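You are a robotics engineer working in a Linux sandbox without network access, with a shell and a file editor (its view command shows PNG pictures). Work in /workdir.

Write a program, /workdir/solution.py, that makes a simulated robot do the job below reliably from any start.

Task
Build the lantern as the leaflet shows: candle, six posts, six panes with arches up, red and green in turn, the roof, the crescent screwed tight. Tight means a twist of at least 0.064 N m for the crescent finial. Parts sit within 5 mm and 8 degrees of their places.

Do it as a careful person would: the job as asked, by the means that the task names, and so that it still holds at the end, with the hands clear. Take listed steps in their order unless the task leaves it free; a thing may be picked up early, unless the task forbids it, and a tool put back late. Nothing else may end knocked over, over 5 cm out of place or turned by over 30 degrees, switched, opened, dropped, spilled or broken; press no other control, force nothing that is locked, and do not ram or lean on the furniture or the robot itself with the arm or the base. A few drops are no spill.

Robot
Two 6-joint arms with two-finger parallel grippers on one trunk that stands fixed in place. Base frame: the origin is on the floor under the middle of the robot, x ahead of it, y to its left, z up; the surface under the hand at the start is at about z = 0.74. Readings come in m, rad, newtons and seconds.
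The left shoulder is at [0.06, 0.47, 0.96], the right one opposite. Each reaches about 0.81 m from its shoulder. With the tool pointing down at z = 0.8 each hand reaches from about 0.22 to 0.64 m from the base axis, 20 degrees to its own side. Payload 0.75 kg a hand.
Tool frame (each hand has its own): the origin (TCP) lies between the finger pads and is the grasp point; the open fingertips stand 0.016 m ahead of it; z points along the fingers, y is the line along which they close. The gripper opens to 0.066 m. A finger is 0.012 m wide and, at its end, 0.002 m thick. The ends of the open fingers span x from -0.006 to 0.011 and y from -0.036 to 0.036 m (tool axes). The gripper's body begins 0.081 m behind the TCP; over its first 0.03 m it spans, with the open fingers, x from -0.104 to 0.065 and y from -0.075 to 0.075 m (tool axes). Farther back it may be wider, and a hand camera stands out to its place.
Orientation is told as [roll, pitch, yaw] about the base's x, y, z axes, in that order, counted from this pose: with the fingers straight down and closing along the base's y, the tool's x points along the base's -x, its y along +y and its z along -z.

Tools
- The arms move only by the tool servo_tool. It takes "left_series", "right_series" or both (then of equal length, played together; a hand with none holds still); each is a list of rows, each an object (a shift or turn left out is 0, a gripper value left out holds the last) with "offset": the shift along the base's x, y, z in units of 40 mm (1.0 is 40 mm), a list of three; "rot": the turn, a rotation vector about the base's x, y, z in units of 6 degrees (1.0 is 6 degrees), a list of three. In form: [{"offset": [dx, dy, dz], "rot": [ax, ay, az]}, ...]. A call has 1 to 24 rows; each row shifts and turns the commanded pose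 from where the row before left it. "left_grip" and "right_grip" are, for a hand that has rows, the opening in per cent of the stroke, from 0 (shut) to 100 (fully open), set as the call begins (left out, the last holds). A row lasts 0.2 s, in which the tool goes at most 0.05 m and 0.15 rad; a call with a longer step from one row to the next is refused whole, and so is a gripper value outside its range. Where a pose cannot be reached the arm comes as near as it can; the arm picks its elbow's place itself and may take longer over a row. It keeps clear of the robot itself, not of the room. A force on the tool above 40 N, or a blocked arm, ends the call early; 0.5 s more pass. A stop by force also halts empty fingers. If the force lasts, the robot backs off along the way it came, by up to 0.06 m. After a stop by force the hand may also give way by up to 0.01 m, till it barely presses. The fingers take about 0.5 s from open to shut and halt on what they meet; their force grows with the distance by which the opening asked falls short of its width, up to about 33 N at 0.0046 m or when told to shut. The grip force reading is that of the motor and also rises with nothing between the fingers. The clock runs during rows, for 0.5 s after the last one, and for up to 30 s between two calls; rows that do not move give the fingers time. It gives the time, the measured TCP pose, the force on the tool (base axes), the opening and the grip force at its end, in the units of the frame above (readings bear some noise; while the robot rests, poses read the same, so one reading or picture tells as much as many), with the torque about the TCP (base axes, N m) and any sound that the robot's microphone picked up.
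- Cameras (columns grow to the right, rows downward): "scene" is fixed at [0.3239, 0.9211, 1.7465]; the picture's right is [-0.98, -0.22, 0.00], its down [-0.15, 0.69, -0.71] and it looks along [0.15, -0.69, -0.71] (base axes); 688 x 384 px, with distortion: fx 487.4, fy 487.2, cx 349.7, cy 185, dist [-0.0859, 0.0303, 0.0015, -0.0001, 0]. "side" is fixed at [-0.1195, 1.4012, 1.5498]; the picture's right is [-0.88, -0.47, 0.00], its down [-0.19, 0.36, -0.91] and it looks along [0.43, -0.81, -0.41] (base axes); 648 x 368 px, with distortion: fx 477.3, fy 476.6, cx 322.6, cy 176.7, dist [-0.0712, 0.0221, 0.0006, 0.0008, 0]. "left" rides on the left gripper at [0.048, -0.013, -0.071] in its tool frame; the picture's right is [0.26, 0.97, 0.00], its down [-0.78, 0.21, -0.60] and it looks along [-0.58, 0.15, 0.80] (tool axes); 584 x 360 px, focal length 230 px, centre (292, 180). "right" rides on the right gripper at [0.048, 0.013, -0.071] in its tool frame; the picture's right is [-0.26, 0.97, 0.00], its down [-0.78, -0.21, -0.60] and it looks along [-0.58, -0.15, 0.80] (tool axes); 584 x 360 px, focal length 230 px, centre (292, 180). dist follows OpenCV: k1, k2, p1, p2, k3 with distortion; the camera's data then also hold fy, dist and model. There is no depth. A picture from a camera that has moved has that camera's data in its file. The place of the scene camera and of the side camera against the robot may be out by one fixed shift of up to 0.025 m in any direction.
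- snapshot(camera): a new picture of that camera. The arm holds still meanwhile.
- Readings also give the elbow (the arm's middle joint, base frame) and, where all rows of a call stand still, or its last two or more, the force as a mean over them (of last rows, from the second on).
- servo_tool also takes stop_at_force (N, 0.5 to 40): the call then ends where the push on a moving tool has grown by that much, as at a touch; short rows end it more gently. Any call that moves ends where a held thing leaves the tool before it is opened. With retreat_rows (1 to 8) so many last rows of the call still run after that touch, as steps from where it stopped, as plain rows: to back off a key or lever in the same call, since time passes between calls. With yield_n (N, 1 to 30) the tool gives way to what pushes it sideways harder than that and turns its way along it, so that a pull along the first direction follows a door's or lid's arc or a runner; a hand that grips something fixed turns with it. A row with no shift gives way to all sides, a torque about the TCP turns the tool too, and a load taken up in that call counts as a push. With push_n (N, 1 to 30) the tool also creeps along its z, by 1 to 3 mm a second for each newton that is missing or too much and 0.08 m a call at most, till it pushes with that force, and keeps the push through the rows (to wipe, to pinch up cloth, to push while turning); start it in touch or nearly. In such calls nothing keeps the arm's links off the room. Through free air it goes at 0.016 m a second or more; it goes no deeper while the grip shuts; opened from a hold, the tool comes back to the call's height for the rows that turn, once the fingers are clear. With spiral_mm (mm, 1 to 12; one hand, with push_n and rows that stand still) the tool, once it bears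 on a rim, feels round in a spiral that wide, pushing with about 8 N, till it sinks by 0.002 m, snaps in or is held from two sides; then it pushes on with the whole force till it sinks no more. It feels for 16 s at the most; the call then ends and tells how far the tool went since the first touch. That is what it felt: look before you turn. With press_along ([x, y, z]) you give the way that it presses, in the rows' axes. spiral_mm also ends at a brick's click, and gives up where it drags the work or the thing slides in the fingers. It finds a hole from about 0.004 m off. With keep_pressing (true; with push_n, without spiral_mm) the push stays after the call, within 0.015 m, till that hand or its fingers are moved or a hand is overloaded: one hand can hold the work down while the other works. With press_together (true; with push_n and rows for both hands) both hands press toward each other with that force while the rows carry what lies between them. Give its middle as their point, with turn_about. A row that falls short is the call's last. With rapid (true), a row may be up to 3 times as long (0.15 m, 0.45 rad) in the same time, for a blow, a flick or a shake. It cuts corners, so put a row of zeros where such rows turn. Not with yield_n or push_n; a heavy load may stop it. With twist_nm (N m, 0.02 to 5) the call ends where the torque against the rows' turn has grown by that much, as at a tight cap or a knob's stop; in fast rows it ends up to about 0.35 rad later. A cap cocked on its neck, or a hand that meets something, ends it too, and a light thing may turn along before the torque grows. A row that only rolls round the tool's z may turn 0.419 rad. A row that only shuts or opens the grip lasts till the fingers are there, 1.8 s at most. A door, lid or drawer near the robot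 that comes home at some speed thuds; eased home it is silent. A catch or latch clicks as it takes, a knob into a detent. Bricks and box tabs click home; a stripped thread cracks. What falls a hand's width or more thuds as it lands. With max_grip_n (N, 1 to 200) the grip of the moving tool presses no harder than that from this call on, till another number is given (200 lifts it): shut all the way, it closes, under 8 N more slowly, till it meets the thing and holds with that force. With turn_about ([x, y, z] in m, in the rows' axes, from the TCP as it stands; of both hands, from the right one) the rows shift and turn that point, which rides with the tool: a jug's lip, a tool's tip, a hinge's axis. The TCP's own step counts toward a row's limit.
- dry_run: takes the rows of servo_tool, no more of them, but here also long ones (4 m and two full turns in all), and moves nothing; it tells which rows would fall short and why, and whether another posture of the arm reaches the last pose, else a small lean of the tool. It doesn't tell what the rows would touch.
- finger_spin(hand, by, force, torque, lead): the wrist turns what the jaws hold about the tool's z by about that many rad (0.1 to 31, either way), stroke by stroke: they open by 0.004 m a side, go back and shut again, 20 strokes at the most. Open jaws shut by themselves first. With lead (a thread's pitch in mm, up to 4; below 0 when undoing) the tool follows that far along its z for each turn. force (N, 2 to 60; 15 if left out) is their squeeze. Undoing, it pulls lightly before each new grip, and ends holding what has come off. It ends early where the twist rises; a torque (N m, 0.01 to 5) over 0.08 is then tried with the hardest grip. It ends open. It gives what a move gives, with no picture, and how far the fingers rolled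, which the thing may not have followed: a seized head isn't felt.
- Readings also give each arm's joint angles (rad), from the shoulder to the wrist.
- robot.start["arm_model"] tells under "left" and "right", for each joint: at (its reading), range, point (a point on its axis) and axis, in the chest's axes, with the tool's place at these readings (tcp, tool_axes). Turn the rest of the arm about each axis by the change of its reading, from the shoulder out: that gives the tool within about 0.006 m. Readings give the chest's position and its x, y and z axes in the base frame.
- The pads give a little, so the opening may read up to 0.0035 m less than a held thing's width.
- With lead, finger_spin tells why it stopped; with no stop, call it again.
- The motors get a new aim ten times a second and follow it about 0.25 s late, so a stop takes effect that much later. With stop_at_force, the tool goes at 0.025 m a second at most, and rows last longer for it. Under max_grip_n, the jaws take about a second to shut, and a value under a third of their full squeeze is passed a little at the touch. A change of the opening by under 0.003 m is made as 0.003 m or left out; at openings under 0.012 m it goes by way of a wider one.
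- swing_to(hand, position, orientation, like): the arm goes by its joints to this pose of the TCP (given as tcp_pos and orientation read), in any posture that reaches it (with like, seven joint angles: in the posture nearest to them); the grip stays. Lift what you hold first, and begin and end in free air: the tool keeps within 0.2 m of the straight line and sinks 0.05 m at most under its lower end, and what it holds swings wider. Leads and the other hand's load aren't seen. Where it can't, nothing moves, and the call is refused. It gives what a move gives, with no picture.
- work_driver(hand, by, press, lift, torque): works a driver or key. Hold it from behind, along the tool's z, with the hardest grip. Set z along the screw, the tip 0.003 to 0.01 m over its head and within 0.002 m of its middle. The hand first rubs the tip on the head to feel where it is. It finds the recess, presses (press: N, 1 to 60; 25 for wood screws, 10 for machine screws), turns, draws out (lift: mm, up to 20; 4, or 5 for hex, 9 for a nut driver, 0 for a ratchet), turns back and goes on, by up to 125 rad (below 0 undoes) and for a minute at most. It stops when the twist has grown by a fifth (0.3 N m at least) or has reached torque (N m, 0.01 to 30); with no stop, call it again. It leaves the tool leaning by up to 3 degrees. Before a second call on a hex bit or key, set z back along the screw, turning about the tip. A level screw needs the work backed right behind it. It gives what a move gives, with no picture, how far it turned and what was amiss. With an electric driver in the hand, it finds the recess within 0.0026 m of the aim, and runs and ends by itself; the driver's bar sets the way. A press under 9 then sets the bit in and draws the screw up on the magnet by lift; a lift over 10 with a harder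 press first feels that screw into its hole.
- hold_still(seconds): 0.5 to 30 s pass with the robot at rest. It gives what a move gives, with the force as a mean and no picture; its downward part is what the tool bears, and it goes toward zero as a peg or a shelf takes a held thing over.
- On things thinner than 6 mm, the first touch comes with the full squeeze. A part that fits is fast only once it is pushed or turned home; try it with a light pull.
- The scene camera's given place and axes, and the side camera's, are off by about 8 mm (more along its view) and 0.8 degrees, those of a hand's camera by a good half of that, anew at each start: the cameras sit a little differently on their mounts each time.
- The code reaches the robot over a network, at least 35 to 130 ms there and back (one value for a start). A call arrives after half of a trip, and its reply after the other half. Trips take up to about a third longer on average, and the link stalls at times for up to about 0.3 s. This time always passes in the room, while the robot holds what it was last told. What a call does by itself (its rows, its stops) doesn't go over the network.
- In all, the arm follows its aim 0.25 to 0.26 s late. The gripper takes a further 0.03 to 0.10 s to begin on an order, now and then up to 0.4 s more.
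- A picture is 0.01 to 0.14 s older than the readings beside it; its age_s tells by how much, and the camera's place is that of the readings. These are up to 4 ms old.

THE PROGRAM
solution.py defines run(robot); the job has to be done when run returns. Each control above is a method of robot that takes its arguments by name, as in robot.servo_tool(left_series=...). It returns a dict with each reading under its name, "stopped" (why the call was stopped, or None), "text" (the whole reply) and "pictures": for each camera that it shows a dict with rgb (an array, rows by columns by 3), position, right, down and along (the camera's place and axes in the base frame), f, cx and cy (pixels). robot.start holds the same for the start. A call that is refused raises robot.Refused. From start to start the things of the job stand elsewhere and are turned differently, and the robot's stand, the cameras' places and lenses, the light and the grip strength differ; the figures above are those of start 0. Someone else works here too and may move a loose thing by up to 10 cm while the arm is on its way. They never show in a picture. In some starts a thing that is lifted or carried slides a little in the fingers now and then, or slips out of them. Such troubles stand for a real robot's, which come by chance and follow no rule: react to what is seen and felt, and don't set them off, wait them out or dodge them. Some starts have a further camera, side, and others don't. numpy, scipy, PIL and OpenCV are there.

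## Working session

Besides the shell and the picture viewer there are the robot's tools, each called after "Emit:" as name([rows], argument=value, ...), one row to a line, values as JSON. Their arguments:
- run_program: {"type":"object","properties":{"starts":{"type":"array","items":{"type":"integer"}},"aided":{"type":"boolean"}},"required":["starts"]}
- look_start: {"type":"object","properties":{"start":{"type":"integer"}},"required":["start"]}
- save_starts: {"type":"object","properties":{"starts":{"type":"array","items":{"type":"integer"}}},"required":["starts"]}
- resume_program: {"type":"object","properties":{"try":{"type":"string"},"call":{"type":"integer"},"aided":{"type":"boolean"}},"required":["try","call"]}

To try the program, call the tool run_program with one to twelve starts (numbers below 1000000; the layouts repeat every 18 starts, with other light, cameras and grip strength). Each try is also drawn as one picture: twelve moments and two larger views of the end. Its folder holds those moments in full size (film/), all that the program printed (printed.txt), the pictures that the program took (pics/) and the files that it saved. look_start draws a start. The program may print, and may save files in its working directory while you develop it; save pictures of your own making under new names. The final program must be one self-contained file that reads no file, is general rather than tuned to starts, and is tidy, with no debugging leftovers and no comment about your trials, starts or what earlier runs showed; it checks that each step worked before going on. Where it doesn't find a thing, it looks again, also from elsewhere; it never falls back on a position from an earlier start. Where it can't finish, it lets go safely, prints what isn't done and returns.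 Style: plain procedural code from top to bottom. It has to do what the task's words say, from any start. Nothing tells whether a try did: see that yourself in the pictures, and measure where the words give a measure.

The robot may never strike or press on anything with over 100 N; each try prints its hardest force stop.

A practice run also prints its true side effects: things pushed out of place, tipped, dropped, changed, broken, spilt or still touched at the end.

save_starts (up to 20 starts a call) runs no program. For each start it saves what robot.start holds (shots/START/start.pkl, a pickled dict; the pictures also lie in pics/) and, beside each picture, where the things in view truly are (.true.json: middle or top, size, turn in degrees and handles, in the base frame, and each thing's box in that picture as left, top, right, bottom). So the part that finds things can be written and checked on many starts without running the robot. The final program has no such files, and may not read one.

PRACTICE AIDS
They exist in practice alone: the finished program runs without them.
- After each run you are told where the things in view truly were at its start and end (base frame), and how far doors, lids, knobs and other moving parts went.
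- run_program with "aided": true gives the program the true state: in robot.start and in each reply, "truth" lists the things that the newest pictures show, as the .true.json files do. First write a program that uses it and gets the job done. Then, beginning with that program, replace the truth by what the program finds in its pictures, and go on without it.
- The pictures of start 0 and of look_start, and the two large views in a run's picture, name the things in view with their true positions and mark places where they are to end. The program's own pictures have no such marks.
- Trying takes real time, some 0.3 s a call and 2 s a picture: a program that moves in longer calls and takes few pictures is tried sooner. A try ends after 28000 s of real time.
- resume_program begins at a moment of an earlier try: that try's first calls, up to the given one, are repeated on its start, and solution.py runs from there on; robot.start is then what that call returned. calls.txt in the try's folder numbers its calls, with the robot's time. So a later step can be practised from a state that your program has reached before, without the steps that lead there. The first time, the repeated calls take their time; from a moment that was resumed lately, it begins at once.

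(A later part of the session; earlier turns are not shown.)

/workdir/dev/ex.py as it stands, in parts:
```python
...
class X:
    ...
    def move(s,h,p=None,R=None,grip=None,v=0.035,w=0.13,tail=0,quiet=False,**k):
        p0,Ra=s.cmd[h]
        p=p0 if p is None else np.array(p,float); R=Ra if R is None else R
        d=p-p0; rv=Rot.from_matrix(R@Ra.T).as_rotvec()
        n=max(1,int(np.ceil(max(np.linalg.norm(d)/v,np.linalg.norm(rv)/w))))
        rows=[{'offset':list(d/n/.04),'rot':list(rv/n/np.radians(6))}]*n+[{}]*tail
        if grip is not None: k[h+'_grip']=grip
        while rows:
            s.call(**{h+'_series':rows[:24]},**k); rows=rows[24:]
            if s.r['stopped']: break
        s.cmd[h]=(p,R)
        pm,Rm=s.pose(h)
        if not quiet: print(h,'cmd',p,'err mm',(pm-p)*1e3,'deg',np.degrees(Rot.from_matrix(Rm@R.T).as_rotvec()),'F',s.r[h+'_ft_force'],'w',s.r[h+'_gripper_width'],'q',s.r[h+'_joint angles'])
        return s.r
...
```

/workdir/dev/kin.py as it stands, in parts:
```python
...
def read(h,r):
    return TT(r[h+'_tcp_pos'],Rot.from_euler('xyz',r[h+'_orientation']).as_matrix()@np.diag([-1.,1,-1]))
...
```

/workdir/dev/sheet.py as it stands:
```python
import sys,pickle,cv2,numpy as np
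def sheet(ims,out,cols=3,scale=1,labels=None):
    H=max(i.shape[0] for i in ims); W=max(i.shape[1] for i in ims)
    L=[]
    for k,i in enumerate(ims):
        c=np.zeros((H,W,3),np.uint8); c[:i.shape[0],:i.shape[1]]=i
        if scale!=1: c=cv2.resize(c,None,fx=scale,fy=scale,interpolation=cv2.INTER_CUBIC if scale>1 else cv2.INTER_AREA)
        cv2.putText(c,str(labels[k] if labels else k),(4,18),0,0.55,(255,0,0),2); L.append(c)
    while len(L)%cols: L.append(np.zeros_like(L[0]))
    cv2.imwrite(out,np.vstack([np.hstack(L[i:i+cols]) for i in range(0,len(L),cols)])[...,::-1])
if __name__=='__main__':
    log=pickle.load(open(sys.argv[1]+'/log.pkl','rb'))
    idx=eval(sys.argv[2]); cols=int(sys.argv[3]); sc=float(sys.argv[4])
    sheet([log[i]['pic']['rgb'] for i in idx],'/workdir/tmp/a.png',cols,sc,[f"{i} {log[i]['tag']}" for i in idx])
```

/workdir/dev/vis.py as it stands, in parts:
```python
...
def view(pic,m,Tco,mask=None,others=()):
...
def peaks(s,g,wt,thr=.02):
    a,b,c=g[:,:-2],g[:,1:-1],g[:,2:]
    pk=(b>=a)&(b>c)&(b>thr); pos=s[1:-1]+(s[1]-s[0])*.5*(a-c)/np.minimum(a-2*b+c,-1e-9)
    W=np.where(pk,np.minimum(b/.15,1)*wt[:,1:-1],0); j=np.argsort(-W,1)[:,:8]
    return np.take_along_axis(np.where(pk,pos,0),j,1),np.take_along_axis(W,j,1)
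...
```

View /workdir/tmp/b.png

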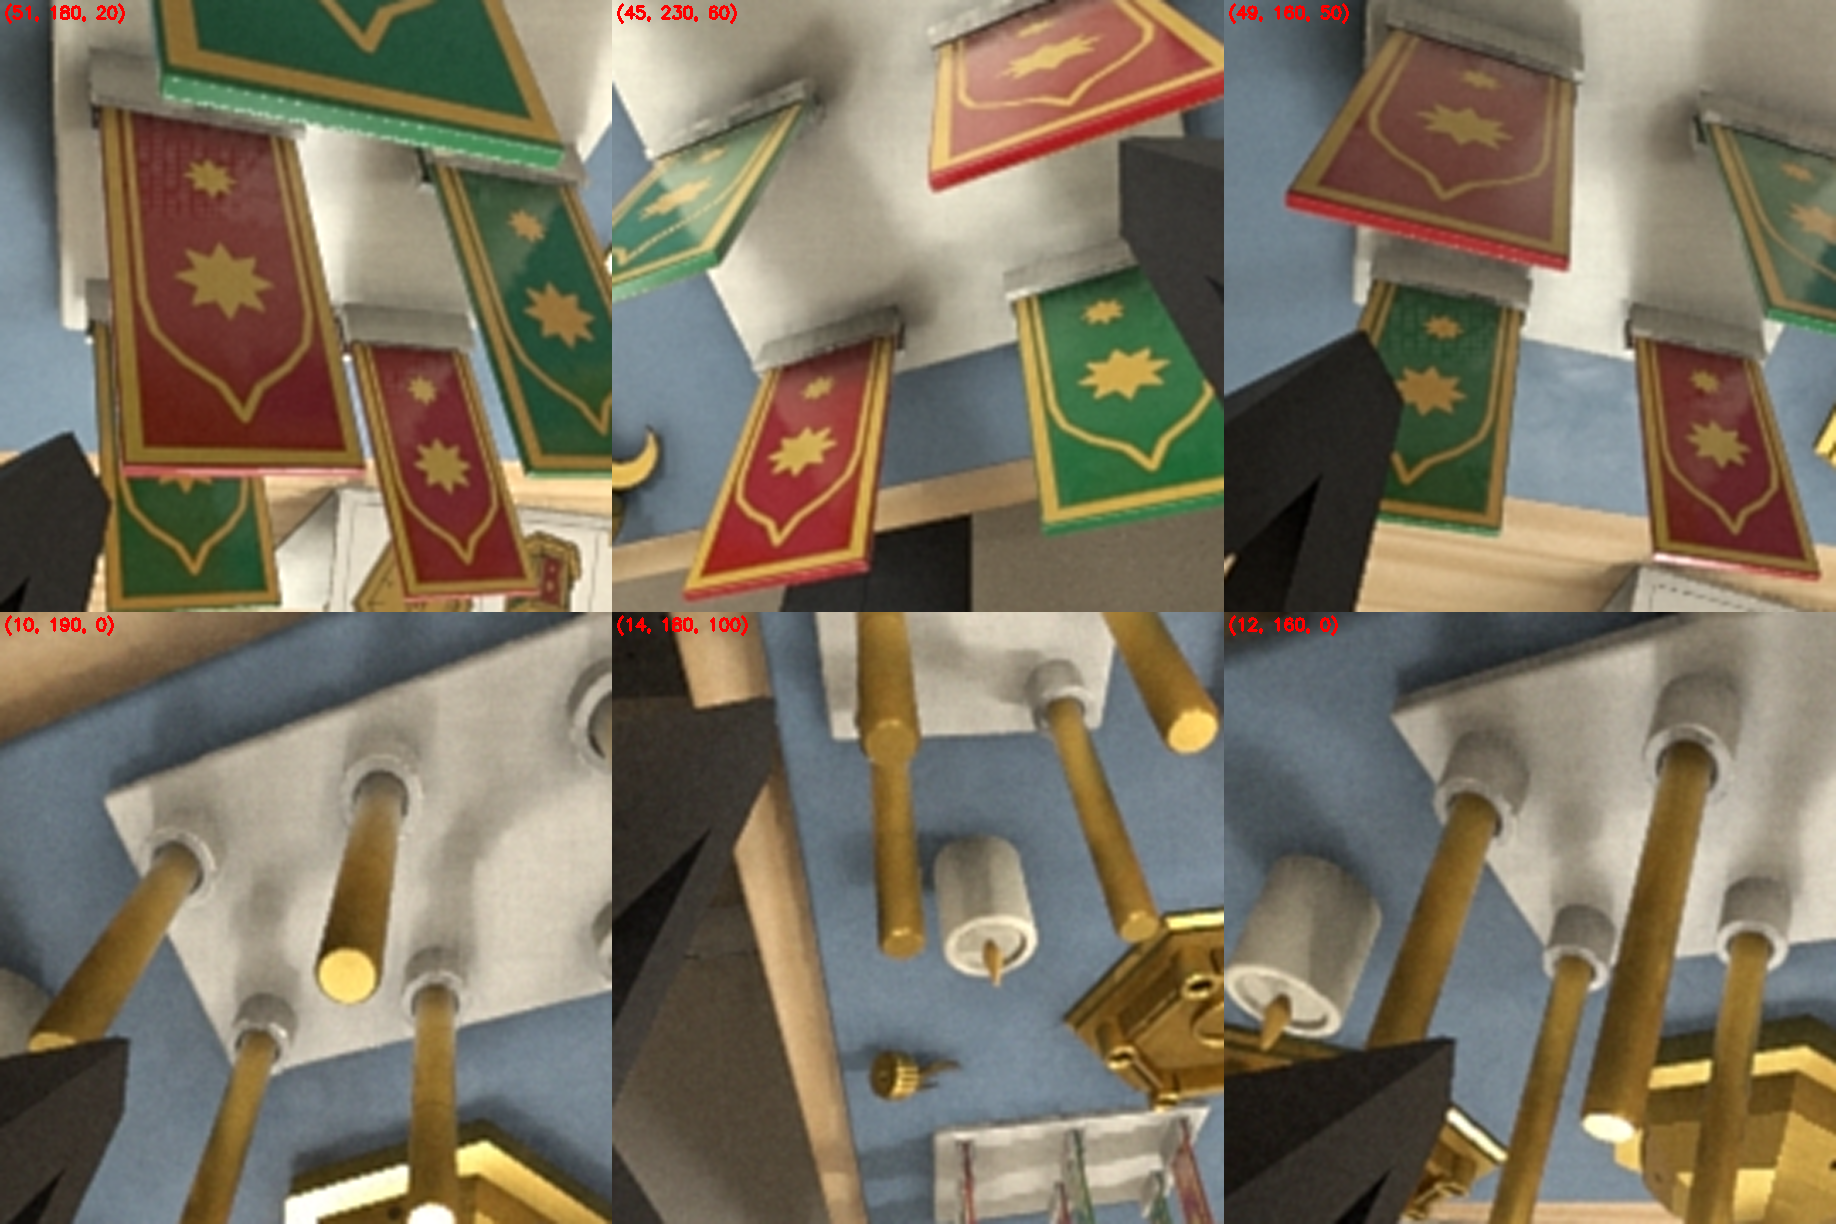

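View /workdir/tmp/a.png

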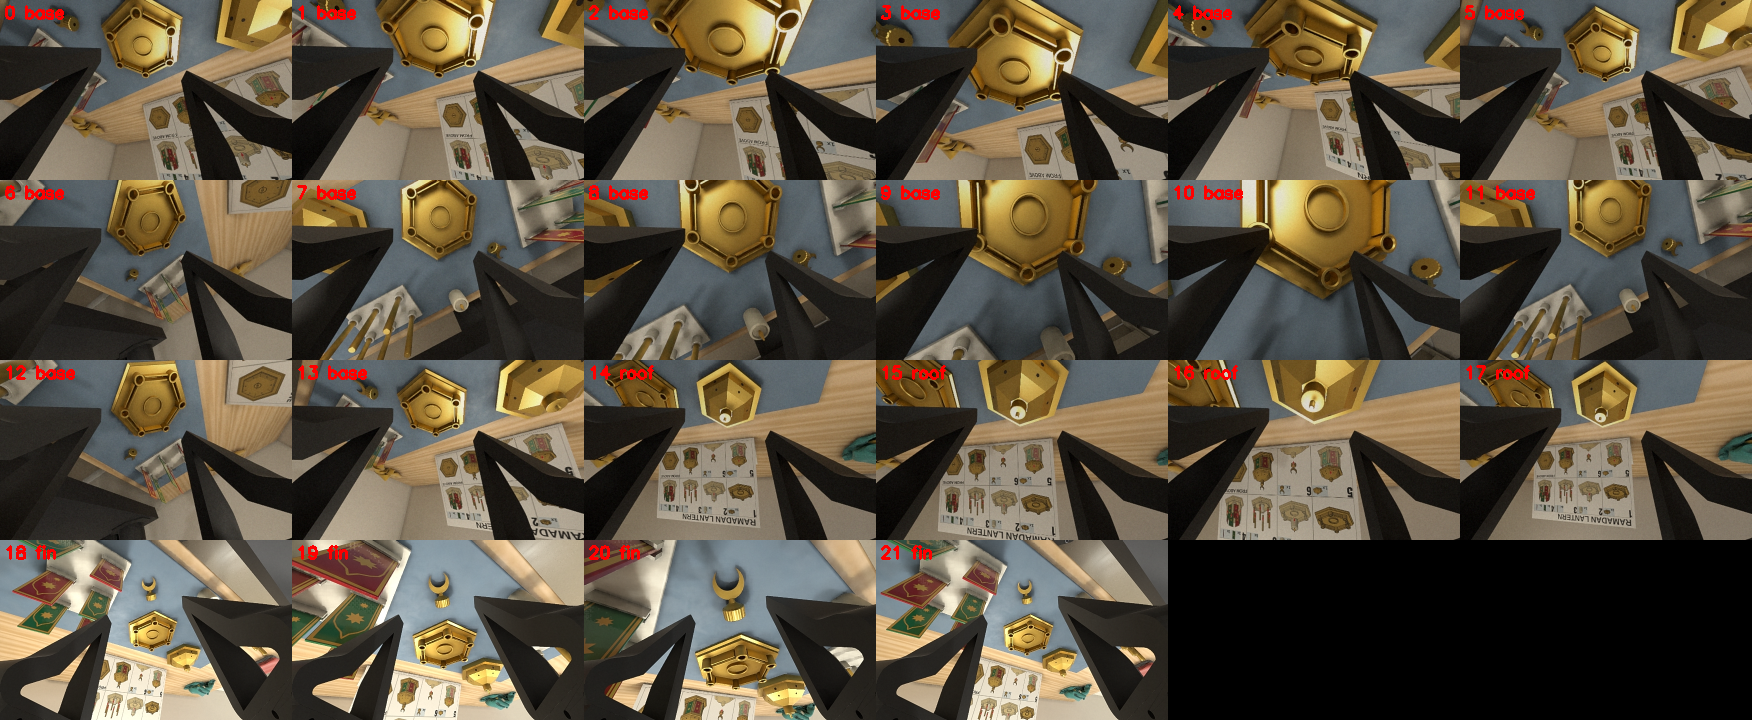

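```bash
mkdir -p /workdir/src; cd /workdir/src
cat > 10_geometry.py <<'E'
"""Builds the lantern: candle, six posts, six panes, the roof and the crescent.

The hand cameras fit edge models of the parts to their pictures. One Kalman filter takes these
fits and keeps the poses of all parts together with the errors of the arms' own readings.
Every step is planned from that belief, looked at before it is done and checked afterwards.
Lengths are in metres and angles in radians; a pose is a 4 x 4 matrix.
"""
from types import SimpleNamespace

import cv2
import numpy as np
from scipy.spatial.transform import Rotation

# ---------------------------------------------------------------- poses

X, Y, Z = np.eye(3)


def turn(vector):
    return cv2.Rodrigues(np.asarray(vector, float))[0]


def turn_vector(matrix):
    return Rotation.from_matrix(matrix).as_rotvec()


def pose(place=(0, 0, 0), axes=np.eye(3)):
    result = np.eye(4)
    result[:3, 3] = place
    result[:3, :3] = axes
    return result


def shift(x=0.0, y=0.0, z=0.0):
    return pose((x, y, z))


def spin(axis, angle):
    return pose(axes=turn(axis * angle))


def inverse(frame):
    return pose(-frame[:3, :3].T @ frame[:3, 3], frame[:3, :3].T)


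def apply(frame, points):
    return points @ frame[:3, :3].T + frame[:3, 3]


def from_step(step):
    """The pose of a step: three shifts and a rotation vector."""
    return pose(step[:3], turn(step[3:]))


def to_step(frame):
    return np.r_[frame[:3, 3], turn_vector(frame[:3, :3])]


def adjoint(frame):
    """Turns small steps in the frame's own axes into steps in its parent's axes."""
    result = np.zeros((6, 6))
    result[:3, :3] = result[3:, 3:] = frame[:3, :3]
    result[:3, 3:] = np.cross(frame[:3, 3], frame[:3, :3].T).T
    return result


def length(vectors):
    return np.linalg.norm(vectors, axis=-1)


def unit(vectors):
    return vectors / np.maximum(length(vectors), 1e-12)[..., None]


def heading(vector):
    return np.arctan2(vector[1], vector[0])


def wrap(angle, period=2 * np.pi):
    return (angle + period / 2) % period - period / 2


# ---------------------------------------------------------------- arm kinematics

HANDS = ("left", "right")
SIDE = {"left": 1, "right": -1}
SHOULDER = {hand: np.array([0.06, 0.47 * SIDE[hand], 0.96]) for hand in HANDS}
LINKS = np.array([[0, 0, 0], [0, 0, 0], [0.06, 0, 0.3], [0, 0, 0.2], [0, 0, 0.1], [0, 0, 0]])
JOINT_AXES = np.array([Z, Y, Y, Z, Y, Z])
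UPPER_ARM, FOREARM, WRIST_TO_TCP = np.hypot(0.06, 0.3), 0.3, 0.1997


def arm_chain(hand, joints):
    """The tool's pose, and a point on each joint's axis with that axis."""
    place, axes, points, directions = SHOULDER[hand], np.eye(3), [], []
    for link, axis, angle in zip(LINKS, JOINT_AXES, joints):
        place = place + axes @ link
        points.append(place)
        directions.append(axes @ axis)
        axes = axes @ turn(axis * angle)
    return pose(place + WRIST_TO_TCP * axes[:, 2], axes), np.array(points), np.array(directions)


def arm_joints(hand, tool):
    """The joint angles for a tool pose, elbow up; out of reach, those of the stretched arm."""
    wrist = tool[:3, 3] - WRIST_TO_TCP * tool[:3, 2] - SHOULDER[hand]
    crank = np.arctan2(0.06, 0.3)
    bend = np.arccos(np.clip((wrist @ wrist - UPPER_ARM ** 2 - FOREARM ** 2) / (2 * UPPER_ARM * FOREARM), -1, 1))
    shoulder = (np.arctan2(length(wrist[:2]), wrist[2]) - crank
                - np.arctan2(FOREARM * np.sin(bend), UPPER_ARM + FOREARM * np.cos(bend)))
    rest = (turn(Z * heading(wrist)) @ turn(Y * (shoulder + bend + crank))).T @ tool[:3, :3]
    return np.array([heading(wrist), shoulder, bend + crank, heading(rest[:, 2]),
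                     np.arccos(np.clip(rest[2, 2], -1, 1)), np.arctan2(rest[2, 1], -rest[2, 0])])


def camera_mount(hand):
    """The hand camera as drawn, in the tool's frame."""
    side = SIDE[hand]
    along = unit(np.array([-0.5769, 0.1528 * side, 0.8024]))
    down = unit(np.cross(along, [0.256 * side, 0.9666, 0]))
    return pose((0.048, -0.0127 * side, -0.071), np.c_[np.cross(down, along), down, along])


E
cat > 20_shapes.py <<'E'
# ---------------------------------------------------------------- shapes of the things
# A shape has edge points to match, round walls whose outline depends on the viewpoint,
# and convex solids that hide what lies behind them.

POST_RADIUS, POST_LENGTH = 0.006, 0.115
PANE_WIDTH, PANE_THICKNESS, PANE_HEIGHT = 0.047, 0.003, 0.112
SOCKET_CIRCLE, BASE_FLOOR, SOCKET_TOP, SLOT_TOP = 0.068, 0.012, 0.0316, 0.0255
SLOT_CIRCLE = SOCKET_CIRCLE * np.cos(np.pi / 6)
RACK_FLOOR = 0.008
D = dict(b0=.094, b1=.0045, b2=.089, b3=.0075, ro=.0096, ri=.006, zi=.031, g=.0016, t=.003, L=.023, r1=.020, r2=.0222, hr=.0172,
         R0=.0845, H0=.016, R1=.072, R2=.060, H2=.036, R3=.036, H3=.052, R4=.014, H4=.062, Rk=.012, Hk=.078, Rs=.003, Hs=.088,
         cr=.019, ch=.05, ci=.015, fr=.003, pb=.003, pr=.006, pt=.003, pw=.047,
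         ax=.05, ay=.08, cu=.0095, cz=.028, cq=.007, kx=.1, ky=.08, kl=.026, kw=.005, kz=.02,
         n0=.0135, n1=.010, n2=.006, n3=.016, n4=.003, mr=.017, mz=.040, mi=.0135, mo=.006, mx=.0, mt=.002)

# What a thing's colour adds to the background's, as a direction in red, green and blue.
CONTRAST = {"brass": (0.6, 0.4, -1.0), "white": (0.8, 0.4, -0.2), "red": (0.5, -0.4, -0.7), "green": (-0.3, 0.3, -0.8)}
DARKER = (-1.0, -1.0, -1.0)


def new_shape(colour):
    return SimpleNamespace(colour=colour, edges=[], rounds=[], solids=[])


def corners(radius, z, count=6, centre=(0, 0)):
    angles = np.arange(count) * 2 * np.pi / count
    return np.c_[centre[0] + radius * np.cos(angles), centre[1] + radius * np.sin(angles), np.full(count, z)]


def rectangle(x0, x1, y0, y1, z):
    return np.array([[x0, y0, z], [x1, y0, z], [x1, y1, z], [x0, y1, z]])


def add_points(shape, points, along, contrast=(0, 0, 0), normal=Z):
    """Adds edge points; contrast is the change of colour toward their left, seen from the normal's side."""
    along = np.broadcast_to(along, points.shape)
    shape.edges.append(np.c_[points, along, np.cross(normal, along), np.broadcast_to(contrast, points.shape)])


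def add_edge(shape, start, end, spacing=0.005, **look):
    count = max(1, round(length(end - start) / spacing))
    add_points(shape, start + np.outer((np.arange(count) + 0.5) / count, end - start), unit(end - start), **look)


def add_outline(shape, outline, spacing=0.005, **look):
    for start, end in zip(outline, np.roll(outline, -1, axis=0)):
        add_edge(shape, start, end, spacing, **look)


def add_circle(shape, radius, z, count=20, centre=(0, 0), **look):
    add_points(shape, corners(radius, z, count, centre), np.cross(Z, corners(1, 0, count)), **look)


def add_solid(shape, lower, upper):
    """Adds the convex solid between two outlines that run anticlockwise as seen from the upper one."""
    up = np.cross(lower[1] - lower[0], lower[2] - lower[1])
    normals = unit(np.vstack([np.cross(np.roll(lower, -1, axis=0) - lower, upper - lower), up, -up]))
    planes = np.c_[normals, -(normals * np.vstack([lower, upper[0], lower[0]])).sum(1)]
    shape.solids.append((planes, np.vstack([lower, upper])))


def add_block(shape, lower, upper, spacing=0.005):
    """Adds a solid with all its edges."""
    add_solid(shape, lower, upper)
    add_outline(shape, lower, spacing)
    add_outline(shape, upper, spacing)
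    for start, end in zip(lower, upper):
        add_edge(shape, start, end, spacing)


def add_round(shape, radius, z0, z1, centre=(0, 0), top_radius=None, spacing=0.004):
    """Adds an upright cylinder or cone."""
    top_radius = top_radius or radius
    count = max(2, round((z1 - z0) / spacing))
    for part in (np.arange(count) + 0.5) / count:
        shape.rounds.append((*centre, z0 + part * (z1 - z0), radius + part * (top_radius - radius),
                             (top_radius - radius) / (z1 - z0)))
    add_solid(shape, corners(radius, z0, 12, centre), corners(top_radius, z1, 12, centre))


def finish(shape):
    """Packs a shape into arrays, with a cloud of surface points and a sphere round it all."""
    shape.edges = np.vstack(shape.edges or [np.zeros((0, 12))])
    shape.rounds = np.array(shape.rounds).reshape(-1, 5)
    most = max(len(planes) for planes, _ in shape.solids)
    shape.planes = np.array([np.resize(planes, (most, 4)) for planes, _ in shape.solids], np.float32)
    cloud = []
    for _, ends in shape.solids:
        lower, upper = np.split(ends, 2)
        for start, end in zip(np.vstack([lower, lower, upper]), np.vstack([upper, np.roll(lower, 1, 0), np.roll(upper, 1, 0)])):
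            cloud.append(np.linspace(start, end, 1 + int(np.ceil(length(end - start) / 0.006))))
    cloud = np.vstack(cloud)
    shape.cloud = cloud[np.unique(np.round(cloud / 0.003), axis=0, return_index=True)[1]]
    shape.centre = (cloud.min(0) + cloud.max(0)) / 2
    shape.radius = length(cloud - shape.centre).max()
    return shape


def socket_pose(index):
    return spin(Z, index * np.pi / 3) @ shift(SOCKET_CIRCLE, 0, BASE_FLOOR)


def slot_pose(index):
    """Where a pane stands in the base: its x runs along the slot, its y across."""
    return spin(Z, (index + 0.5) * np.pi / 3) @ shift(SLOT_CIRCLE, 0, BASE_FLOOR) @ spin(Z, np.pi / 2)


def base_shape():
    shape = new_shape("brass")
    levels = [corners(*level) for level in ((D['b0'], 0), (D['b0'], D['b1']), (D['b2'], D['b3']), (D['b2'], BASE_FLOOR))]
    for level in levels:
        add_outline(shape, level, 0.007)
    for lower, upper in zip(levels, levels[1:]):
        add_solid(shape, lower, upper)
    for index in range(6):
        centre = socket_pose(index)[:2, 3]
        add_round(shape, D['ro'], BASE_FLOOR, D['zi'], centre, spacing=0.005)
        add_circle(shape, D['ro'], SOCKET_TOP, 16, centre)
        add_circle(shape, D['ri'], D['zi'], 16, centre, contrast=DARKER)
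        for wall in (slot_pose(index), slot_pose(index) @ spin(Z, np.pi)):
            lower, upper = (apply(wall, rectangle(-D['L'], D['L'], D['g'], D['g'] + D['t'], z)) for z in (0, SLOT_TOP - BASE_FLOOR))
            add_solid(shape, lower, upper)
            add_edge(shape, upper[1], upper[0], 0.007, contrast=DARKER)
            add_edge(shape, upper[2], upper[3], 0.007)
            add_edge(shape, lower[2], lower[3], 0.007)
    add_circle(shape, D['r1'], D['hr'], 28)
    add_circle(shape, D['r2'], D['hr'], 28)
    return finish(shape)


def post_shape():
    shape = new_shape("brass")
    add_round(shape, D['pr'], 0, POST_LENGTH)
    add_circle(shape, D['pr'] - 0.0003, 0.0003, 16)
    add_circle(shape, D['pr'] - 0.0003, POST_LENGTH - 0.0003, 24)
    return finish(shape)


def pane_shape(colour):
    shape = new_shape(colour)
    x, y = D['pw'] / 2, D['pt'] / 2
    add_block(shape, rectangle(-x, x, -y, y, 0), rectangle(-x, x, -y, y, PANE_HEIGHT), 0.004)
    inside_border = {"red": (0.0, -1.0, 0.0), "green": (-1.0, 0.0, 0.0)}[colour]
    field = rectangle(D['pb'] - x, x - D['pb'], D['pb'], PANE_HEIGHT - D['pb'], y)
    for face in (spin(X, np.pi / 2), spin(Z, np.pi) @ spin(X, np.pi / 2)):
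        add_outline(shape, apply(face, field), contrast=inside_border, normal=face[:3, 2])
    return finish(shape)


def candle_shape():
    shape = new_shape("white")
    add_round(shape, D['cr'], 0, D['ch'])
    add_circle(shape, D['cr'], 0, 32)
    add_circle(shape, D['cr'], D['ch'], 32)
    add_circle(shape, D['ci'], D['ch'], 24)
    add_solid(shape, corners(D['fr'], D['ch']), corners(D['fr'] / 2, 0.066))
    return finish(shape)


def roof_shape():
    shape = new_shape("brass")
    add_block(shape, corners(D['R0'], 0), corners(D['R0'], D['H0']))
    tiers = [corners(*tier) for tier in ((D['R1'], D['H0']), (D['R2'], D['H2']), (D['R3'], D['H3']), (D['R4'], D['H4']))]
    for lower, upper in zip(tiers, tiers[1:]):
        add_solid(shape, lower, upper)
        add_outline(shape, lower)
        for start, end in zip(lower, upper):
            add_edge(shape, start, end)
    add_round(shape, D['Rk'], D['H4'], D['Hk'], spacing=0.002)
    add_circle(shape, D['Rk'], D['Hk'], 28)
    add_circle(shape, D['Rk'], D['H4'], 20)
    add_round(shape, D['Rs'], D['Hk'], D['Hs'], spacing=0.002)
    add_circle(shape, D['Rs'], D['Hs'], 10)
    return finish(shape)


def finial_shape():
    """The nut's hole is at the origin; the crescent lies in the plane y = 0."""
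    shape = new_shape("brass")
    add_round(shape, D['n0'], 0, D['n1'], spacing=0.002)
    add_circle(shape, D['n0'], 0, 32)
    add_circle(shape, D['n0'], D['n1'], 32)
    add_round(shape, D['n2'], D['n1'], D['mz'] - D['mr'], top_radius=D['n4'], spacing=0.003)
    angles = np.linspace(-2.3, 2.3, 13)
    ring = np.c_[np.sin(angles), 0 * angles, -np.cos(angles)]
    outer = D['mr'] * ring + Z * D['mz']
    hollow = X * D['mx'] + Z * (D['mz'] + D['mo'])
    inner = hollow + D['mi'] * unit(outer - hollow)
    for index in range(12):
        piece = np.array([outer[index], outer[index + 1], inner[index + 1], inner[index]])
        add_solid(shape, piece + Y * D['mt'], piece - Y * D['mt'])
        for face in (piece + Y * D['mt'], piece - Y * D['mt']):
            add_edge(shape, face[0], face[1], 0.003)
            add_edge(shape, face[2], face[3], 0.003)
    return finish(shape)


POST_PLACES = [shift(x, y, RACK_FLOOR) for x in (-0.03, 0.03) for y in (-0.06, 0, 0.06)]
PANE_PLACES = [shift(x, y, RACK_FLOOR) @ spin(Z, np.pi / 2) for y in (-0.0425, 0.0425) for x in (-0.075, 0, 0.075)]


def post_rack_shape():
    shape = new_shape("white")
    add_block(shape, *(rectangle(-D['ax'], D['ax'], -D['ay'], D['ay'], z) for z in (0, RACK_FLOOR)))
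    for place in POST_PLACES:
        add_round(shape, D['cu'], RACK_FLOOR, D['cz'], place[:2, 3], spacing=0.01)
        add_circle(shape, D['cu'], D['cz'], 10, place[:2, 3])
    return finish(shape)


def pane_rack_shape():
    shape = new_shape("white")
    add_block(shape, *(rectangle(-D['kx'], D['kx'], -D['ky'], D['ky'], z) for z in (0, RACK_FLOOR)))
    for place in PANE_PLACES:
        lower, upper = (apply(place, rectangle(-D['kl'], D['kl'], -D['kw'], D['kw'], z)) for z in (0, D['kz'] - RACK_FLOOR))
        add_solid(shape, lower, upper)
        add_outline(shape, upper, 0.01)
    return finish(shape)


def gripper_shape(opening):
    """The fingers and the gripper's body in the tool's frame."""
    shape = new_shape(None)
    y = opening / 2
    for finger in (np.eye(4), np.diag([1, -1, 1, 1])):
        order = slice(None, None, int(finger[1, 1]))
        add_solid(shape, apply(finger, rectangle(-0.04, 0.03, y, y + 0.03, -0.081))[order],
                  apply(finger, rectangle(-0.006, 0.008, y, y + 0.003, 0.016))[order])
    add_solid(shape, rectangle(-0.104, 0.065, -0.075, 0.075, -0.125), rectangle(-0.104, 0.065, -0.075, 0.075, -0.081))
    return finish(shape)


def all_shapes():
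    return {"base": base_shape(), "post": post_shape(), "red pane": pane_shape("red"), "green pane": pane_shape("green"),
            "candle": candle_shape(), "roof": roof_shape(), "crescent": finial_shape(),
            "post rack": post_rack_shape(), "pane rack": pane_rack_shape()}


SHAPES = all_shapes()


E
cat > 30_belief.py <<'E'
# ---------------------------------------------------------------- the belief
# Frames form a tree: mat and hands at the root, cameras on the hands, parts on the mat, in a
# hand or on the base. Each has six uncertain numbers; each arm has six joint offsets more.

FRAMES = {}
ARMS = {}
BELIEF = SimpleNamespace()
WOBBLE = np.array([0.0004] * 3 + [0.0025] * 3)  # what joint offsets leave unexplained of a hand's pose


def spread(along, around):
    return np.r_[np.broadcast_to(along, 3), np.broadcast_to(around, 3)]


def new_slot(sigmas):
    size = len(BELIEF.cov)
    BELIEF.cov = np.pad(BELIEF.cov, (0, 6))
    BELIEF.cov[size:, size:] = np.diag(np.square(sigmas))
    return slice(size, size + 6)


def add_frame(name, parent, local, sigmas, kind=None):
    FRAMES[name] = SimpleNamespace(parent=parent, local=local, slot=new_slot(sigmas), kind=kind)


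def reset_belief():
    FRAMES.clear()
    BELIEF.cov = np.zeros((0, 0))
    BELIEF.random = np.random.default_rng(0)
    add_frame("mat", None, shift(0.45, 0, 0.752), spread((0, 0, 0.004), (0.002, 0.002, 0)))
    for hand in HANDS:
        ARMS[hand] = SimpleNamespace(offsets=np.zeros(6), slot=new_slot(np.full(6, 0.035)), joints=None, opening=0.066)
        add_frame(hand + " stand", None, np.eye(4), spread(0.001, 0))
        add_frame(hand, hand + " stand", np.eye(4), WOBBLE)
        add_frame(hand + " camera", hand, camera_mount(hand), spread((0.004, 0.004, 0.008), 0.008))


def locate(name):
    """A frame's pose in the base frame, and how that pose moves with the belief's numbers."""
    if name is None:
        return np.eye(4), np.zeros((6, len(BELIEF.cov)))
    frame = FRAMES[name]
    world, slopes = locate(frame.parent)
    if name in ARMS:
        tool, points, axes = arm_chain(name, ARMS[name].joints + ARMS[name].offsets)
        slopes[:, ARMS[name].slot] = np.c_[np.cross(points, axes), axes].T
        world = world @ tool
    world = world @ frame.local
    slopes[:, frame.slot] = adjoint(world)
    return world, slopes


def where(name):
    return locate(name)[0]


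def relate(name, origin):
    """A frame's pose in another frame, and how it moves, in its own axes, with the belief's numbers."""
    (world, slopes), (origin_world, origin_slopes) = locate(name), locate(origin)
    return inverse(origin_world) @ world, adjoint(inverse(world)) @ (slopes - origin_slopes)


def doubt(name, origin):
    """The covariance of a frame's pose against another frame."""
    slopes = relate(name, origin)[1]
    return slopes @ BELIEF.cov @ slopes.T


def learn(name, origin, weight, pull):
    """Kalman update with a measured step of a frame against another: its weight matrix and weight times step."""
    slopes = relate(name, origin)[1]
    shared = BELIEF.cov @ slopes.T
    gain = shared @ np.linalg.inv(np.eye(6) + weight @ slopes @ shared)
    change = gain @ pull
    cov = BELIEF.cov - gain @ weight @ shared.T
    BELIEF.cov = (cov + cov.T) / 2 + np.diag(np.square(0.04 * change))  # a large step is not quite linear
    for frame in FRAMES.values():
        frame.local = frame.local @ from_step(change[frame.slot])
    for arm in ARMS.values():
        arm.offsets = arm.offsets + change[arm.slot]


def assume(name, origin, local, sigmas):
    """Takes it as known, to within sigmas, that a frame has this pose in another."""
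    weight = np.diag(1 / np.square(sigmas))
    learn(name, origin, weight, weight @ to_step(inverse(relate(name, origin)[0]) @ local))


def loosen(name, sigmas):
    """Allows for a thing having moved by about so much along and round its own axes."""
    slot = FRAMES[name].slot
    BELIEF.cov[slot, slot] += np.diag(np.square(sigmas))


def put(name, parent, local, sigmas):
    """Forgets what was known of a frame and gives it a new pose."""
    frame = FRAMES[name]
    frame.parent, frame.local = parent, local
    BELIEF.cov[frame.slot] = BELIEF.cov[:, frame.slot] = 0
    loosen(name, sigmas)


def attach(name, parent):
    """From now on the frame rides with another parent."""
    frame = FRAMES[name]
    frame.local, slopes = relate(name, parent)
    frame.parent = parent
    BELIEF.cov[frame.slot] = slopes @ BELIEF.cov
    BELIEF.cov[:, frame.slot] = BELIEF.cov @ slopes.T


def note_joints(hand, joints):
    """Takes a new reading of an arm; the farther it has moved, the less holds of its last wobble."""
    arm, frame = ARMS[hand], FRAMES[hand]
    if arm.joints is not None:
        kept = np.exp(-np.abs(joints - arm.joints) @ (2.5, 2.5, 1.5, 1, 1, 0.5))
        frame.local = from_step(kept * to_step(frame.local))
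        BELIEF.cov[frame.slot] *= kept
        BELIEF.cov[:, frame.slot] *= kept
        loosen(hand, WOBBLE * np.sqrt(1 - kept ** 2))
    arm.joints = joints


def things():
    """The names of the things whose place is known."""
    return [name for name, frame in FRAMES.items() if frame.kind and frame.parent]


def shape_of(name):
    return SHAPES[FRAMES[name].kind]


E
cat > 40_vision.py <<'E'
# ---------------------------------------------------------------- fitting shapes to pictures

PICTURE_NOISE = np.array([0.00015] * 3 + [0.0008] * 3)  # of a camera's pose, anew in each picture
FIT_FLOOR = np.diag(np.square(spread(0.0001, 0.001)))  # a shape is no truer than this


def new_shot(hand, picture):
    """A picture with what the belief says may stand in the way in it."""
    shot = SimpleNamespace(camera=hand + " camera", focal=picture["f"], rgb=picture["rgb"],
                           centre=np.array([picture["cx"], picture["cy"]]) - 0.5,
                           size=np.array(picture["rgb"].shape[1::-1]))
    shot.image = cv2.GaussianBlur(np.sqrt(shot.rgb.astype(np.float32) / 255), (0, 0), 0.5)
    shot.grippers = [(gripper_shape(ARMS[other].opening), other) for other in HANDS]
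    return shot


def project(shot, points):
    return shot.focal * points[..., :2] / np.maximum(points[..., 2:], 1e-3) + shot.centre


def in_picture(shot, points, border=4):
    pixels = project(shot, points)
    return (points[..., 2] > 0.02) & ((pixels > border) & (pixels < shot.size - 1 - border)).all(-1)


def hidden(shape, points, eye, margin):
    """Which points lie behind the shape's solids, grown by the margin; all in the shape's frame."""
    result = np.zeros(len(points), bool)
    rays = unit(points - eye)
    near = length(np.cross(shape.centre - eye, rays)) < shape.radius + 2 * abs(margin)
    if near.any():
        planes = shape.planes.transpose(1, 0, 2)
        at_point = planes[..., :3] @ points[near].T.astype(np.float32) + (planes[..., 3:] - np.float32(margin))
        closing = (planes[..., :3] @ eye + planes[..., 3] - margin).astype(np.float32)[..., None] - at_point
        crossing = -at_point / np.where(closing == 0, np.float32(1e-9), closing)
        enter, leave = np.where(closing < 0, crossing, 0).max(0), np.where(closing >= 0, crossing, 1).min(0)
        result[near] = (np.maximum(enter, 0) < np.minimum(leave, 1)).any(0)
    return result


def edges_from(shape, eye):
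    """A shape's edge points together with the outlines of its round walls as seen from the eye."""
    centres, radii, slopes = shape.rounds[:, :3], shape.rounds[:, 3], shape.rounds[:, 4]
    toward = eye - centres
    cosine = (radii + slopes * toward[:, 2]) / np.maximum(length(toward[:, :2]), 1e-6)
    rows = [shape.edges]
    for side in (-1, 1):
        angle = heading(toward.T) + side * np.arccos(np.clip(cosine, -1, 1))
        outward = np.c_[np.cos(angle), np.sin(angle), 0 * angle]
        outline = np.c_[centres + radii[:, None] * outward, unit(Z + slopes[:, None] * outward), np.zeros((len(angle), 6))]
        rows.append(outline[np.abs(cosine) < 0.95])
    return np.vstack(rows)


def obstacles(shot, name):
    """What may hide a thing in a shot: each shape with its pose in the camera's frame and a margin."""
    camera = inverse(where(shot.camera))
    return ([(shape, camera @ where(hand), 0.001) for shape, hand in shot.grippers]
            + [(shape_of(other), camera @ where(other), 0.0007) for other in things() if other != name])


def unhidden(points, blockers):
    """Which points, given in the camera's frame, no blocker hides."""
    free = np.ones(len(points), bool)
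    for shape, frame, margin in blockers:
        back = inverse(frame)
        free[free] = ~hidden(shape, apply(back, points[free]), back[:3, 3], margin)
    return free


def visible_edges(shot, shape, seen, blockers):
    """The edge points in view with the shape at a pose in the camera's frame, and how each should look."""
    back = inverse(seen)
    eye = back[:3, 3]
    rows = edges_from(shape, eye)
    rows = rows[in_picture(shot, apply(seen, rows[:, :3])) & (length(np.cross(rows[:, 3:6], unit(rows[:, :3] - eye))) > 0.25)]
    rows = rows[~hidden(shape, rows[:, :3], eye, -0.00025)]
    rows = rows[unhidden(apply(seen, rows[:, :3]), blockers)]
    points, near = rows[:, :3], apply(seen, rows[:, :3])
    pixels = project(shot, near)
    normals = unit(project(shot, apply(seen, points + 1e-4 * rows[:, 3:6])) - pixels)[:, ::-1] * (-1, 1)
    aside = np.c_[normals, 0 * normals[:, 0]] * near[:, 2:] * 1.2 / shot.focal
    ahead, behind = (hidden(shape, apply(back, 3 * (near + side * aside)), eye, 0) for side in (1, -1))
    inward = ahead.astype(int) - behind
    marked = rows[:, 9:].any(1)
    leftward = np.sign(((project(shot, apply(seen, points + 1e-4 * rows[:, 6:9])) - pixels) * normals).sum(1))
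    contrast = np.where(marked[:, None], leftward[:, None] * rows[:, 9:], np.outer(inward, CONTRAST[shape.colour]))
    push = np.c_[normals, -(normals * near[:, :2]).sum(1) / near[:, 2]] * shot.focal / near[:, 2:] @ seen[:3, :3]
    return SimpleNamespace(points=points, pixels=pixels, normals=normals, inward=inward, marked=marked, contrast=contrast,
                           slopes=np.c_[push, np.cross(points, push)])


def sample(image, pixels):
    flat = pixels.reshape(len(pixels), -1, 2).astype(np.float32)
    values = cv2.remap(image, flat[..., 0], flat[..., 1], cv2.INTER_CUBIC, borderMode=cv2.BORDER_REPLICATE)
    return values.reshape(pixels.shape[:-1] + image.shape[2:])


def edge_peaks(shot, edges, reach):
    """For each edge point, the best colour steps within reach pixels across it: their offsets and worth."""
    offsets = np.arange(-reach - 1, reach + 1.01, 0.5)
    across, along = edges.normals[:, None, None], edges.normals[:, None, None, ::-1] * (-1, 1)
    colours = sample(shot.image, edges.pixels[:, None, None] + offsets[:, None, None] * across
                     + np.array([[-1], [0], [1]]) * along).mean(2)
    steps = colours[:, 2:] - colours[:, :-2]
    agreement = (steps[:, 1:-1] @ edges.contrast[:, :, None])[..., 0]
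    worth = np.where(edges.inward[:, None] != 0, np.clip(0.25 + 25 * agreement, 0.1, 1.5), 0.5)
    worth = np.where(edges.marked[:, None], np.where(agreement > 0, 1.0, 0.02), worth)
    before, here, after = (length(steps)[:, part] for part in (slice(-2), slice(1, -1), slice(2, None)))
    worth = np.where((here >= before) & (here > after) & (here > 0.02), worth * np.minimum(here / 0.15, 1), 0)
    places = offsets[2:-2] + 0.25 * np.clip((before - after) / np.minimum(before - 2 * here + after, -1e-9), -1, 1)
    best = np.argsort(-worth, axis=1)[:, :8]
    return np.take_along_axis(places, best, 1), np.take_along_axis(worth, best, 1)


def search_step(slopes, places, worth, cov, reach):
    """An annealed random search for the step, of this covariance, that lays the edge points on peaks."""
    root = np.linalg.cholesky(cov + 1e-14 * np.eye(6))
    _, strengths, directions = np.linalg.svd(slopes @ root / np.sqrt(len(slopes)), full_matrices=False)
    effect = (slopes @ root @ directions.T).astype(np.float32)
    grid = np.arange(-reach, reach + 0.01, 0.25, dtype=np.float32)
    rows = np.arange(len(slopes)) * len(grid)
    tries, width = np.zeros((1, len(strengths))), 1.0
    for blur in (4, 3, 2.2, 1.6, 1.2, 0.9, 0.7):
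        if blur > reach / 2:
            continue
        near = np.exp(-0.5 * np.square((grid - places[:, :, None].astype(np.float32)) / blur))
        reward = np.log1p(6 * (worth[:, :, None].astype(np.float32) * near).max(1))
        reward[:, [0, -1]] = 0
        for _ in range(2):
            jumps = BELIEF.random.normal(size=(400, len(strengths))) * width * BELIEF.random.uniform(0.2, 1, (400, 1))
            tries = np.vstack([tries, tries[BELIEF.random.integers(len(tries), size=400)] + jumps])
            cells = np.clip(((tries.astype(np.float32) @ effect.T + reach) * 4 + 0.5).astype(np.int32), 0, len(grid) - 1)
            scores = reward.ravel()[rows + cells].sum(1) - 1.5 * np.square(tries).sum(1)
            tries = tries[np.argsort(-scores)[:30]]
            width = np.minimum(0.7, 0.8 * blur / np.maximum(strengths, 1e-9))
    return root @ directions.T @ tries[0]


def fit_shape(shot, shape, expected, cov, blockers):
    """Fits a shape near its expected pose in the camera's frame; None if too little of it is in view."""
    prior = np.linalg.inv(cov + 1e-12 * np.eye(6))
    seen, reach = expected, None
    while reach != 3:
        edges = visible_edges(shot, shape, seen, blockers)
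        slopes = edges.slopes
        if len(slopes) < 12:
            return None
        scatter = np.sqrt(np.mean(((slopes @ cov) * slopes).sum(1)))
        reach = int(np.clip(2 + 3 * scatter, 5, 24)) if reach is None else 6 if reach > 9 else 3
        places, worth = edge_peaks(shot, edges, reach)
        so_far, step = to_step(inverse(expected) @ seen), np.zeros(6)
        if reach > 3:
            window = np.linalg.inv(prior + slopes.T @ slopes / len(slopes) / (reach / 2) ** 2)
            step = search_step(slopes, places, worth, window, reach)
        for blur in (1, 1, 0.8, 0.7, 0.7, 0.7):
            likely = worth * np.exp(-0.5 * np.square((places - (slopes @ step)[:, None]) / blur))
            gaps = places[np.arange(len(places)), likely.argmax(1)]
            trust = likely.max(1) / (likely.max(1) + 0.1)
            weight = slopes.T @ (trust[:, None] * slopes)
            step = np.linalg.solve(weight + prior, slopes.T @ (trust * gaps) - prior @ so_far)
        seen = seen @ from_step(step)
    return SimpleNamespace(seen=seen, edges=edges, trust=trust, gaps=gaps - slopes @ step, quality=trust.mean(), weight=weight,
                           pull=slopes.T @ (trust * (gaps + slopes @ so_far)), step=so_far + step,
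                           surprise=np.sqrt((so_far + step) @ prior @ (so_far + step)))


def fit_thing(shot, name):
    """Fits a thing where the belief expects it."""
    return fit_shape(shot, shape_of(name), relate(name, shot.camera)[0], doubt(name, shot.camera) + FIT_FLOOR,
                     obstacles(shot, name))


def accept(shot, name, fit):
    floor = np.linalg.inv(np.eye(6) + fit.weight @ FIT_FLOOR)
    learn(name, shot.camera, floor @ fit.weight, floor @ fit.pull)


E
cd /workdir; cat > dev/lib.py <<'E'
"""development: load the source parts as one namespace"""
import glob,pickle,time,sys,os
for _f in sorted(glob.glob('/workdir/src/[0-9]*.py')): exec(compile(open(_f).read(),_f,'exec'))
np.set_printoptions(precision=4,suppress=True,linewidth=200)
sys.path.insert(0,'/workdir/dev')
from sheet import sheet
def rd(h,r): return pose(r[h+'_tcp_pos'],Rotation.from_euler('xyz',r[h+'_orientation']).as_matrix()@np.diag([-1.,1,-1]))
def campose(p):
    u,_,vt=np.linalg.svd(np.array([p['right'],p['down'],p['along']]).T); return pose(p['position'],u@vt)
def drawfit(shot,fits,s=3,box=None):
    im=cv2.resize(shot.rgb,None,fx=s,fy=s,interpolation=cv2.INTER_CUBIC); A=[]
    for f in fits:
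        if f is None: continue
        e=f.edges if hasattr(f,'edges') else f; tr=f.trust if hasattr(f,'trust') else np.ones(len(e.pixels))
        for a,b,t in zip(e.pixels,e.normals,tr):
            c=(a+.5)*s-.5; d=np.array([-b[1],b[0]])*1.5
            cv2.line(im,tuple(((c-d)*16).astype(int)),tuple(((c+d)*16).astype(int)),(255,0,255) if t>.4 else (0,255,255),1,cv2.LINE_AA,4)
        A.append(e.pixels)
    if box is None and A and len(np.vstack(A)):
        u=np.vstack(A); box=np.r_[np.maximum(u.min(0)-10,0),u.max(0)+10]
    if box is not None:
        b=(np.array(box)*s).astype(int); im=im[b[1]:b[3],b[0]:b[2]]
    return im
def square(im,n=450):
    k=n/max(im.shape[:2]); return cv2.resize(im,None,fx=k,fy=k,interpolation=cv2.INTER_AREA if k<1 else cv2.INTER_CUBIC)
E
cat > dev/t10.py <<'E'
from lib import *
for run in ['004_start7','004_start9']:
 log=pickle.load(open(f'/workdir/runs/{run}/log.pkl','rb'))
 print(log[0]['pic']['position'],log[0]['pic']['right'],log[0]['r']['left_tcp_pos'])
 for mode in ('tcp','cam'):
  reset_belief(); t=[t for e in log for t in e['truth'] if t['name']=='lantern base'][0]
  add_frame('base','mat',shift(t['centre'][0]-.45,t['centre'][1],0)@spin(Z,np.radians(t['yaw'])),spread((.001,.001,.0001),(.001,.001,.01)),'base')
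  R=[];t0=time.time()
  for k,e in enumerate(log):
    h=e['cam']
    if h not in HANDS: continue
    for g in HANDS: note_joints(g,arm_joints(g,rd(g,e['r']) if mode=='tcp' or g!=h else campose(e['pic'])@inverse(camera_mount(h))))
    loosen(h,PICTURE_NOISE)
    shot=new_shot(h,e['pic']); f=fit_thing(shot,'base')
    if f is None: continue
    R.append(np.r_[f.quality,f.surprise,f.step*1e3])
    if f.quality>.55: accept(shot,'base',f)
  R=np.array(R); print(run,mode,len(R),'t',(time.time()-t0)/len(R),'q',np.percentile(R[:,0],[0,10,50]),'surprise',np.percentile(R[:,1],[50,90,100]),'step',np.median(abs(R[:,2:]),0)*1.48)
  print('  ',[ (ARMS[h].offsets*1e3).round(1) for h in HANDS],FRAMES['mat'].local[2,3])
E
python3 dev/t10.py
```

```text
[0.3976 0.0389 1.0826] [ 0.6801 -0.6523  0.3346] [0.388, -0.0064, 1.0096]
004_start7 tcp 90 t 0.037704438633388945 q [0.7569 0.78   0.8019] surprise [0.8752 1.4116 2.0674] step [0.3563 0.2806 0.3133 1.4827 1.5202 0.8875]
   [array([  4.2,  -4.4,   4.9, -11.2,  15.4,  32.3]), array([-14. ,  -7.6,   7.8,  37.8,  14.9,  54. ])] 0.7521621440590707
004_start7 cam 90 t 0.037752366065979 q [0.7562 0.7796 0.802 ] surprise [0.8202 1.4567 2.1344] step [0.3081 0.3251 0.2592 1.297  1.3017 0.8205]
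   [array([  2.3,  -4.2,   4.9, -10.5,  15.6,  32.6]), array([-15.9,  -7.5,   7.4,  38.1,  14.5,  54.5])] 0.7519718133402331
[ 0.2383 -0.0522  1.0603] [-0.5268  0.6274 -0.5735] [0.308, -0.0424, 1.0085]
004_start9 tcp 90 t 0.03498091167873806 q [0.7609 0.7823 0.8097] surprise [0.9454 1.5966 2.4426] step [0.3234 0.4334 0.4099 1.1238 1.5749 1.0023]
   [array([  3.3,  -1.7,   4.3, -26. ,  -4.1,  67.6]), array([-11.3,  -2.8,   8.4,  -1. ,  33.3, -13.6])] 0.7511869661769651
004_start9 cam 90 t 0.03526723914676243 q [0.7579 0.7825 0.8104] surprise [0.8631 1.6251 2.458 ] step [0.3443 0.3406 0.3638 0.9333 1.4589 0.987 ]
   [array([  4.1,  -2.3,   4.7, -24.9,  -3.8,  67.8]), array([-10.5,  -3.5,   9.1,  -0.8,  32.7, -13. ])] 0.7512179505548128
```

```bash
cd /workdir; cat > dev/replay.py <<'E'
from lib import *
import lib
KIND={'lantern base':'base','battery candle':'candle','brass post':'post','red pane':'red pane','green pane':'green pane','lantern roof':'roof','crescent finial':'crescent'}
def truth_list(s):
    d=pickle.load(open(f'/workdir/shots/{s%18}/start.pkl','rb')); import json
    L=[]
    for f in glob.glob(f'/workdir/shots/{s%18}/pics/*.true.json'):
        for t in json.load(open(f))['things']:
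            if t['name'] in KIND and not any(length(np.array(t['centre'])-u['centre'])<.004 for u in L): L.append(t)
    return L
def from_truth(L,sig=1.):
    M=inverse(FRAMES['mat'].local); G=lambda n:[t for t in L if t['name'].endswith(n)]
    for n,k in (('base','base'),('roof','roof'),('candle','candle')):
        t=G(n)[0]; add_frame(k,'mat',M@shift(*t['centre'][:2],.752)@spin(Z,np.radians(t['yaw'])),spread((.001*sig,.001*sig,.0001),(.001,.001,.01*sig)),k)
    for n,k,PL in (('post','post rack',POST_PLACES),('pane','pane rack',PANE_PLACES)):
        c=np.mean([t['centre'] for t in G(n)],0); yaw=np.radians(np.median([t['yaw'] for t in G(n)])+90)
        T=shift(c[0],c[1],.752)@spin(Z,wrap(yaw,np.pi)); add_frame(k,'mat',M@T,spread((.002*sig,.002*sig,.0001),(.001,.001,.01*sig)),k)
        for i,p in enumerate(PL):
            t=min(G(n),key=lambda t:length((T@p)[:2,3]-t['centre'][:2]))
            add_frame(f'{n} {i}',k,p,spread((.0005,.0005,.0002),(.025,.01 if n=='pane' else .025,.02)),KIND[t['name']])
    t=G('finial')[0]; c=np.array(t['centre'])
    if t['tilt']<20: add_frame('crescent','mat',M@shift(c[0],c[1],.752)@spin(Z,np.radians(t['yaw'])),spread((.002,.002,.0001),(.002,.002,.03)),'crescent')
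    else:
        add_frame('crescent','mat',M@pose(c)@spin(Z,np.radians(t['yaw']))@spin(X,np.radians(t['tilt']))@shift(z=-.027),spread(.002,.03),'crescent')
def replay(run,use=('base',),passes=2,idx=None):
    log=pickle.load(open(f'/workdir/runs/{run}/log.pkl','rb')); reset_belief(); from_truth(truth_list(int(run.split('start')[1])))
    order=sorted(range(len(log)),key=lambda i:log[i]['tag']!='base'); V={}
    for p in range(passes):
      for i in order:
        e=log[i]; h=e['cam']
        for g in HANDS: note_joints(g,arm_joints(g,rd(g,e['r']))); ARMS[g].opening=e['r'][g+'_gripper_width']
        loosen(h,PICTURE_NOISE); shot=new_shot(h,e['pic'])
        for n in things():
            if FRAMES[n].kind in use:
                f=fit_thing(shot,n)
                if f is not None and f.quality>.55 and len(f.trust)>(60 if n=='base' else 20) and f.surprise<5: accept(shot,n,f)
        V[i]=dict(shot=shot,tag=e['tag'],run=run,i=i,h=h,tool=relate(h,shot.camera)[0],th={n:(FRAMES[n].kind,relate(n,shot.camera)[0],doubt(n,shot.camera),obstacles(shot,n)) for n in things()})
    return [V[i] for i in sorted(V)]
E
cat > dev/t11.py <<'E'
from replay import *
V=replay('005_start10'); pickle.dump(V,open('/workdir/tmp/V10.pkl','wb'))
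V5=replay('005_start5'); pickle.dump(V5,open('/workdir/tmp/V5.pkl','wb'))
ims=[]
for W,i,n in [(V,24,'roof'),(V,20,'roof'),(V,36,'candle'),(V,8,'post rack'),(V,53,'pane rack'),(V,63,'crescent'),(V5,63,'crescent'),(V5,57,'crescent')]:
    v=W[i]; k,T,C,B=v['th'][n]; ims.append(square(drawfit(v['shot'],[visible_edges(v['shot'],SHAPES[k],T,B)],6)))
sheet(ims,'/workdir/tmp/a.png',4)
E
python3 dev/t11.py
```

```text
(no output)
```

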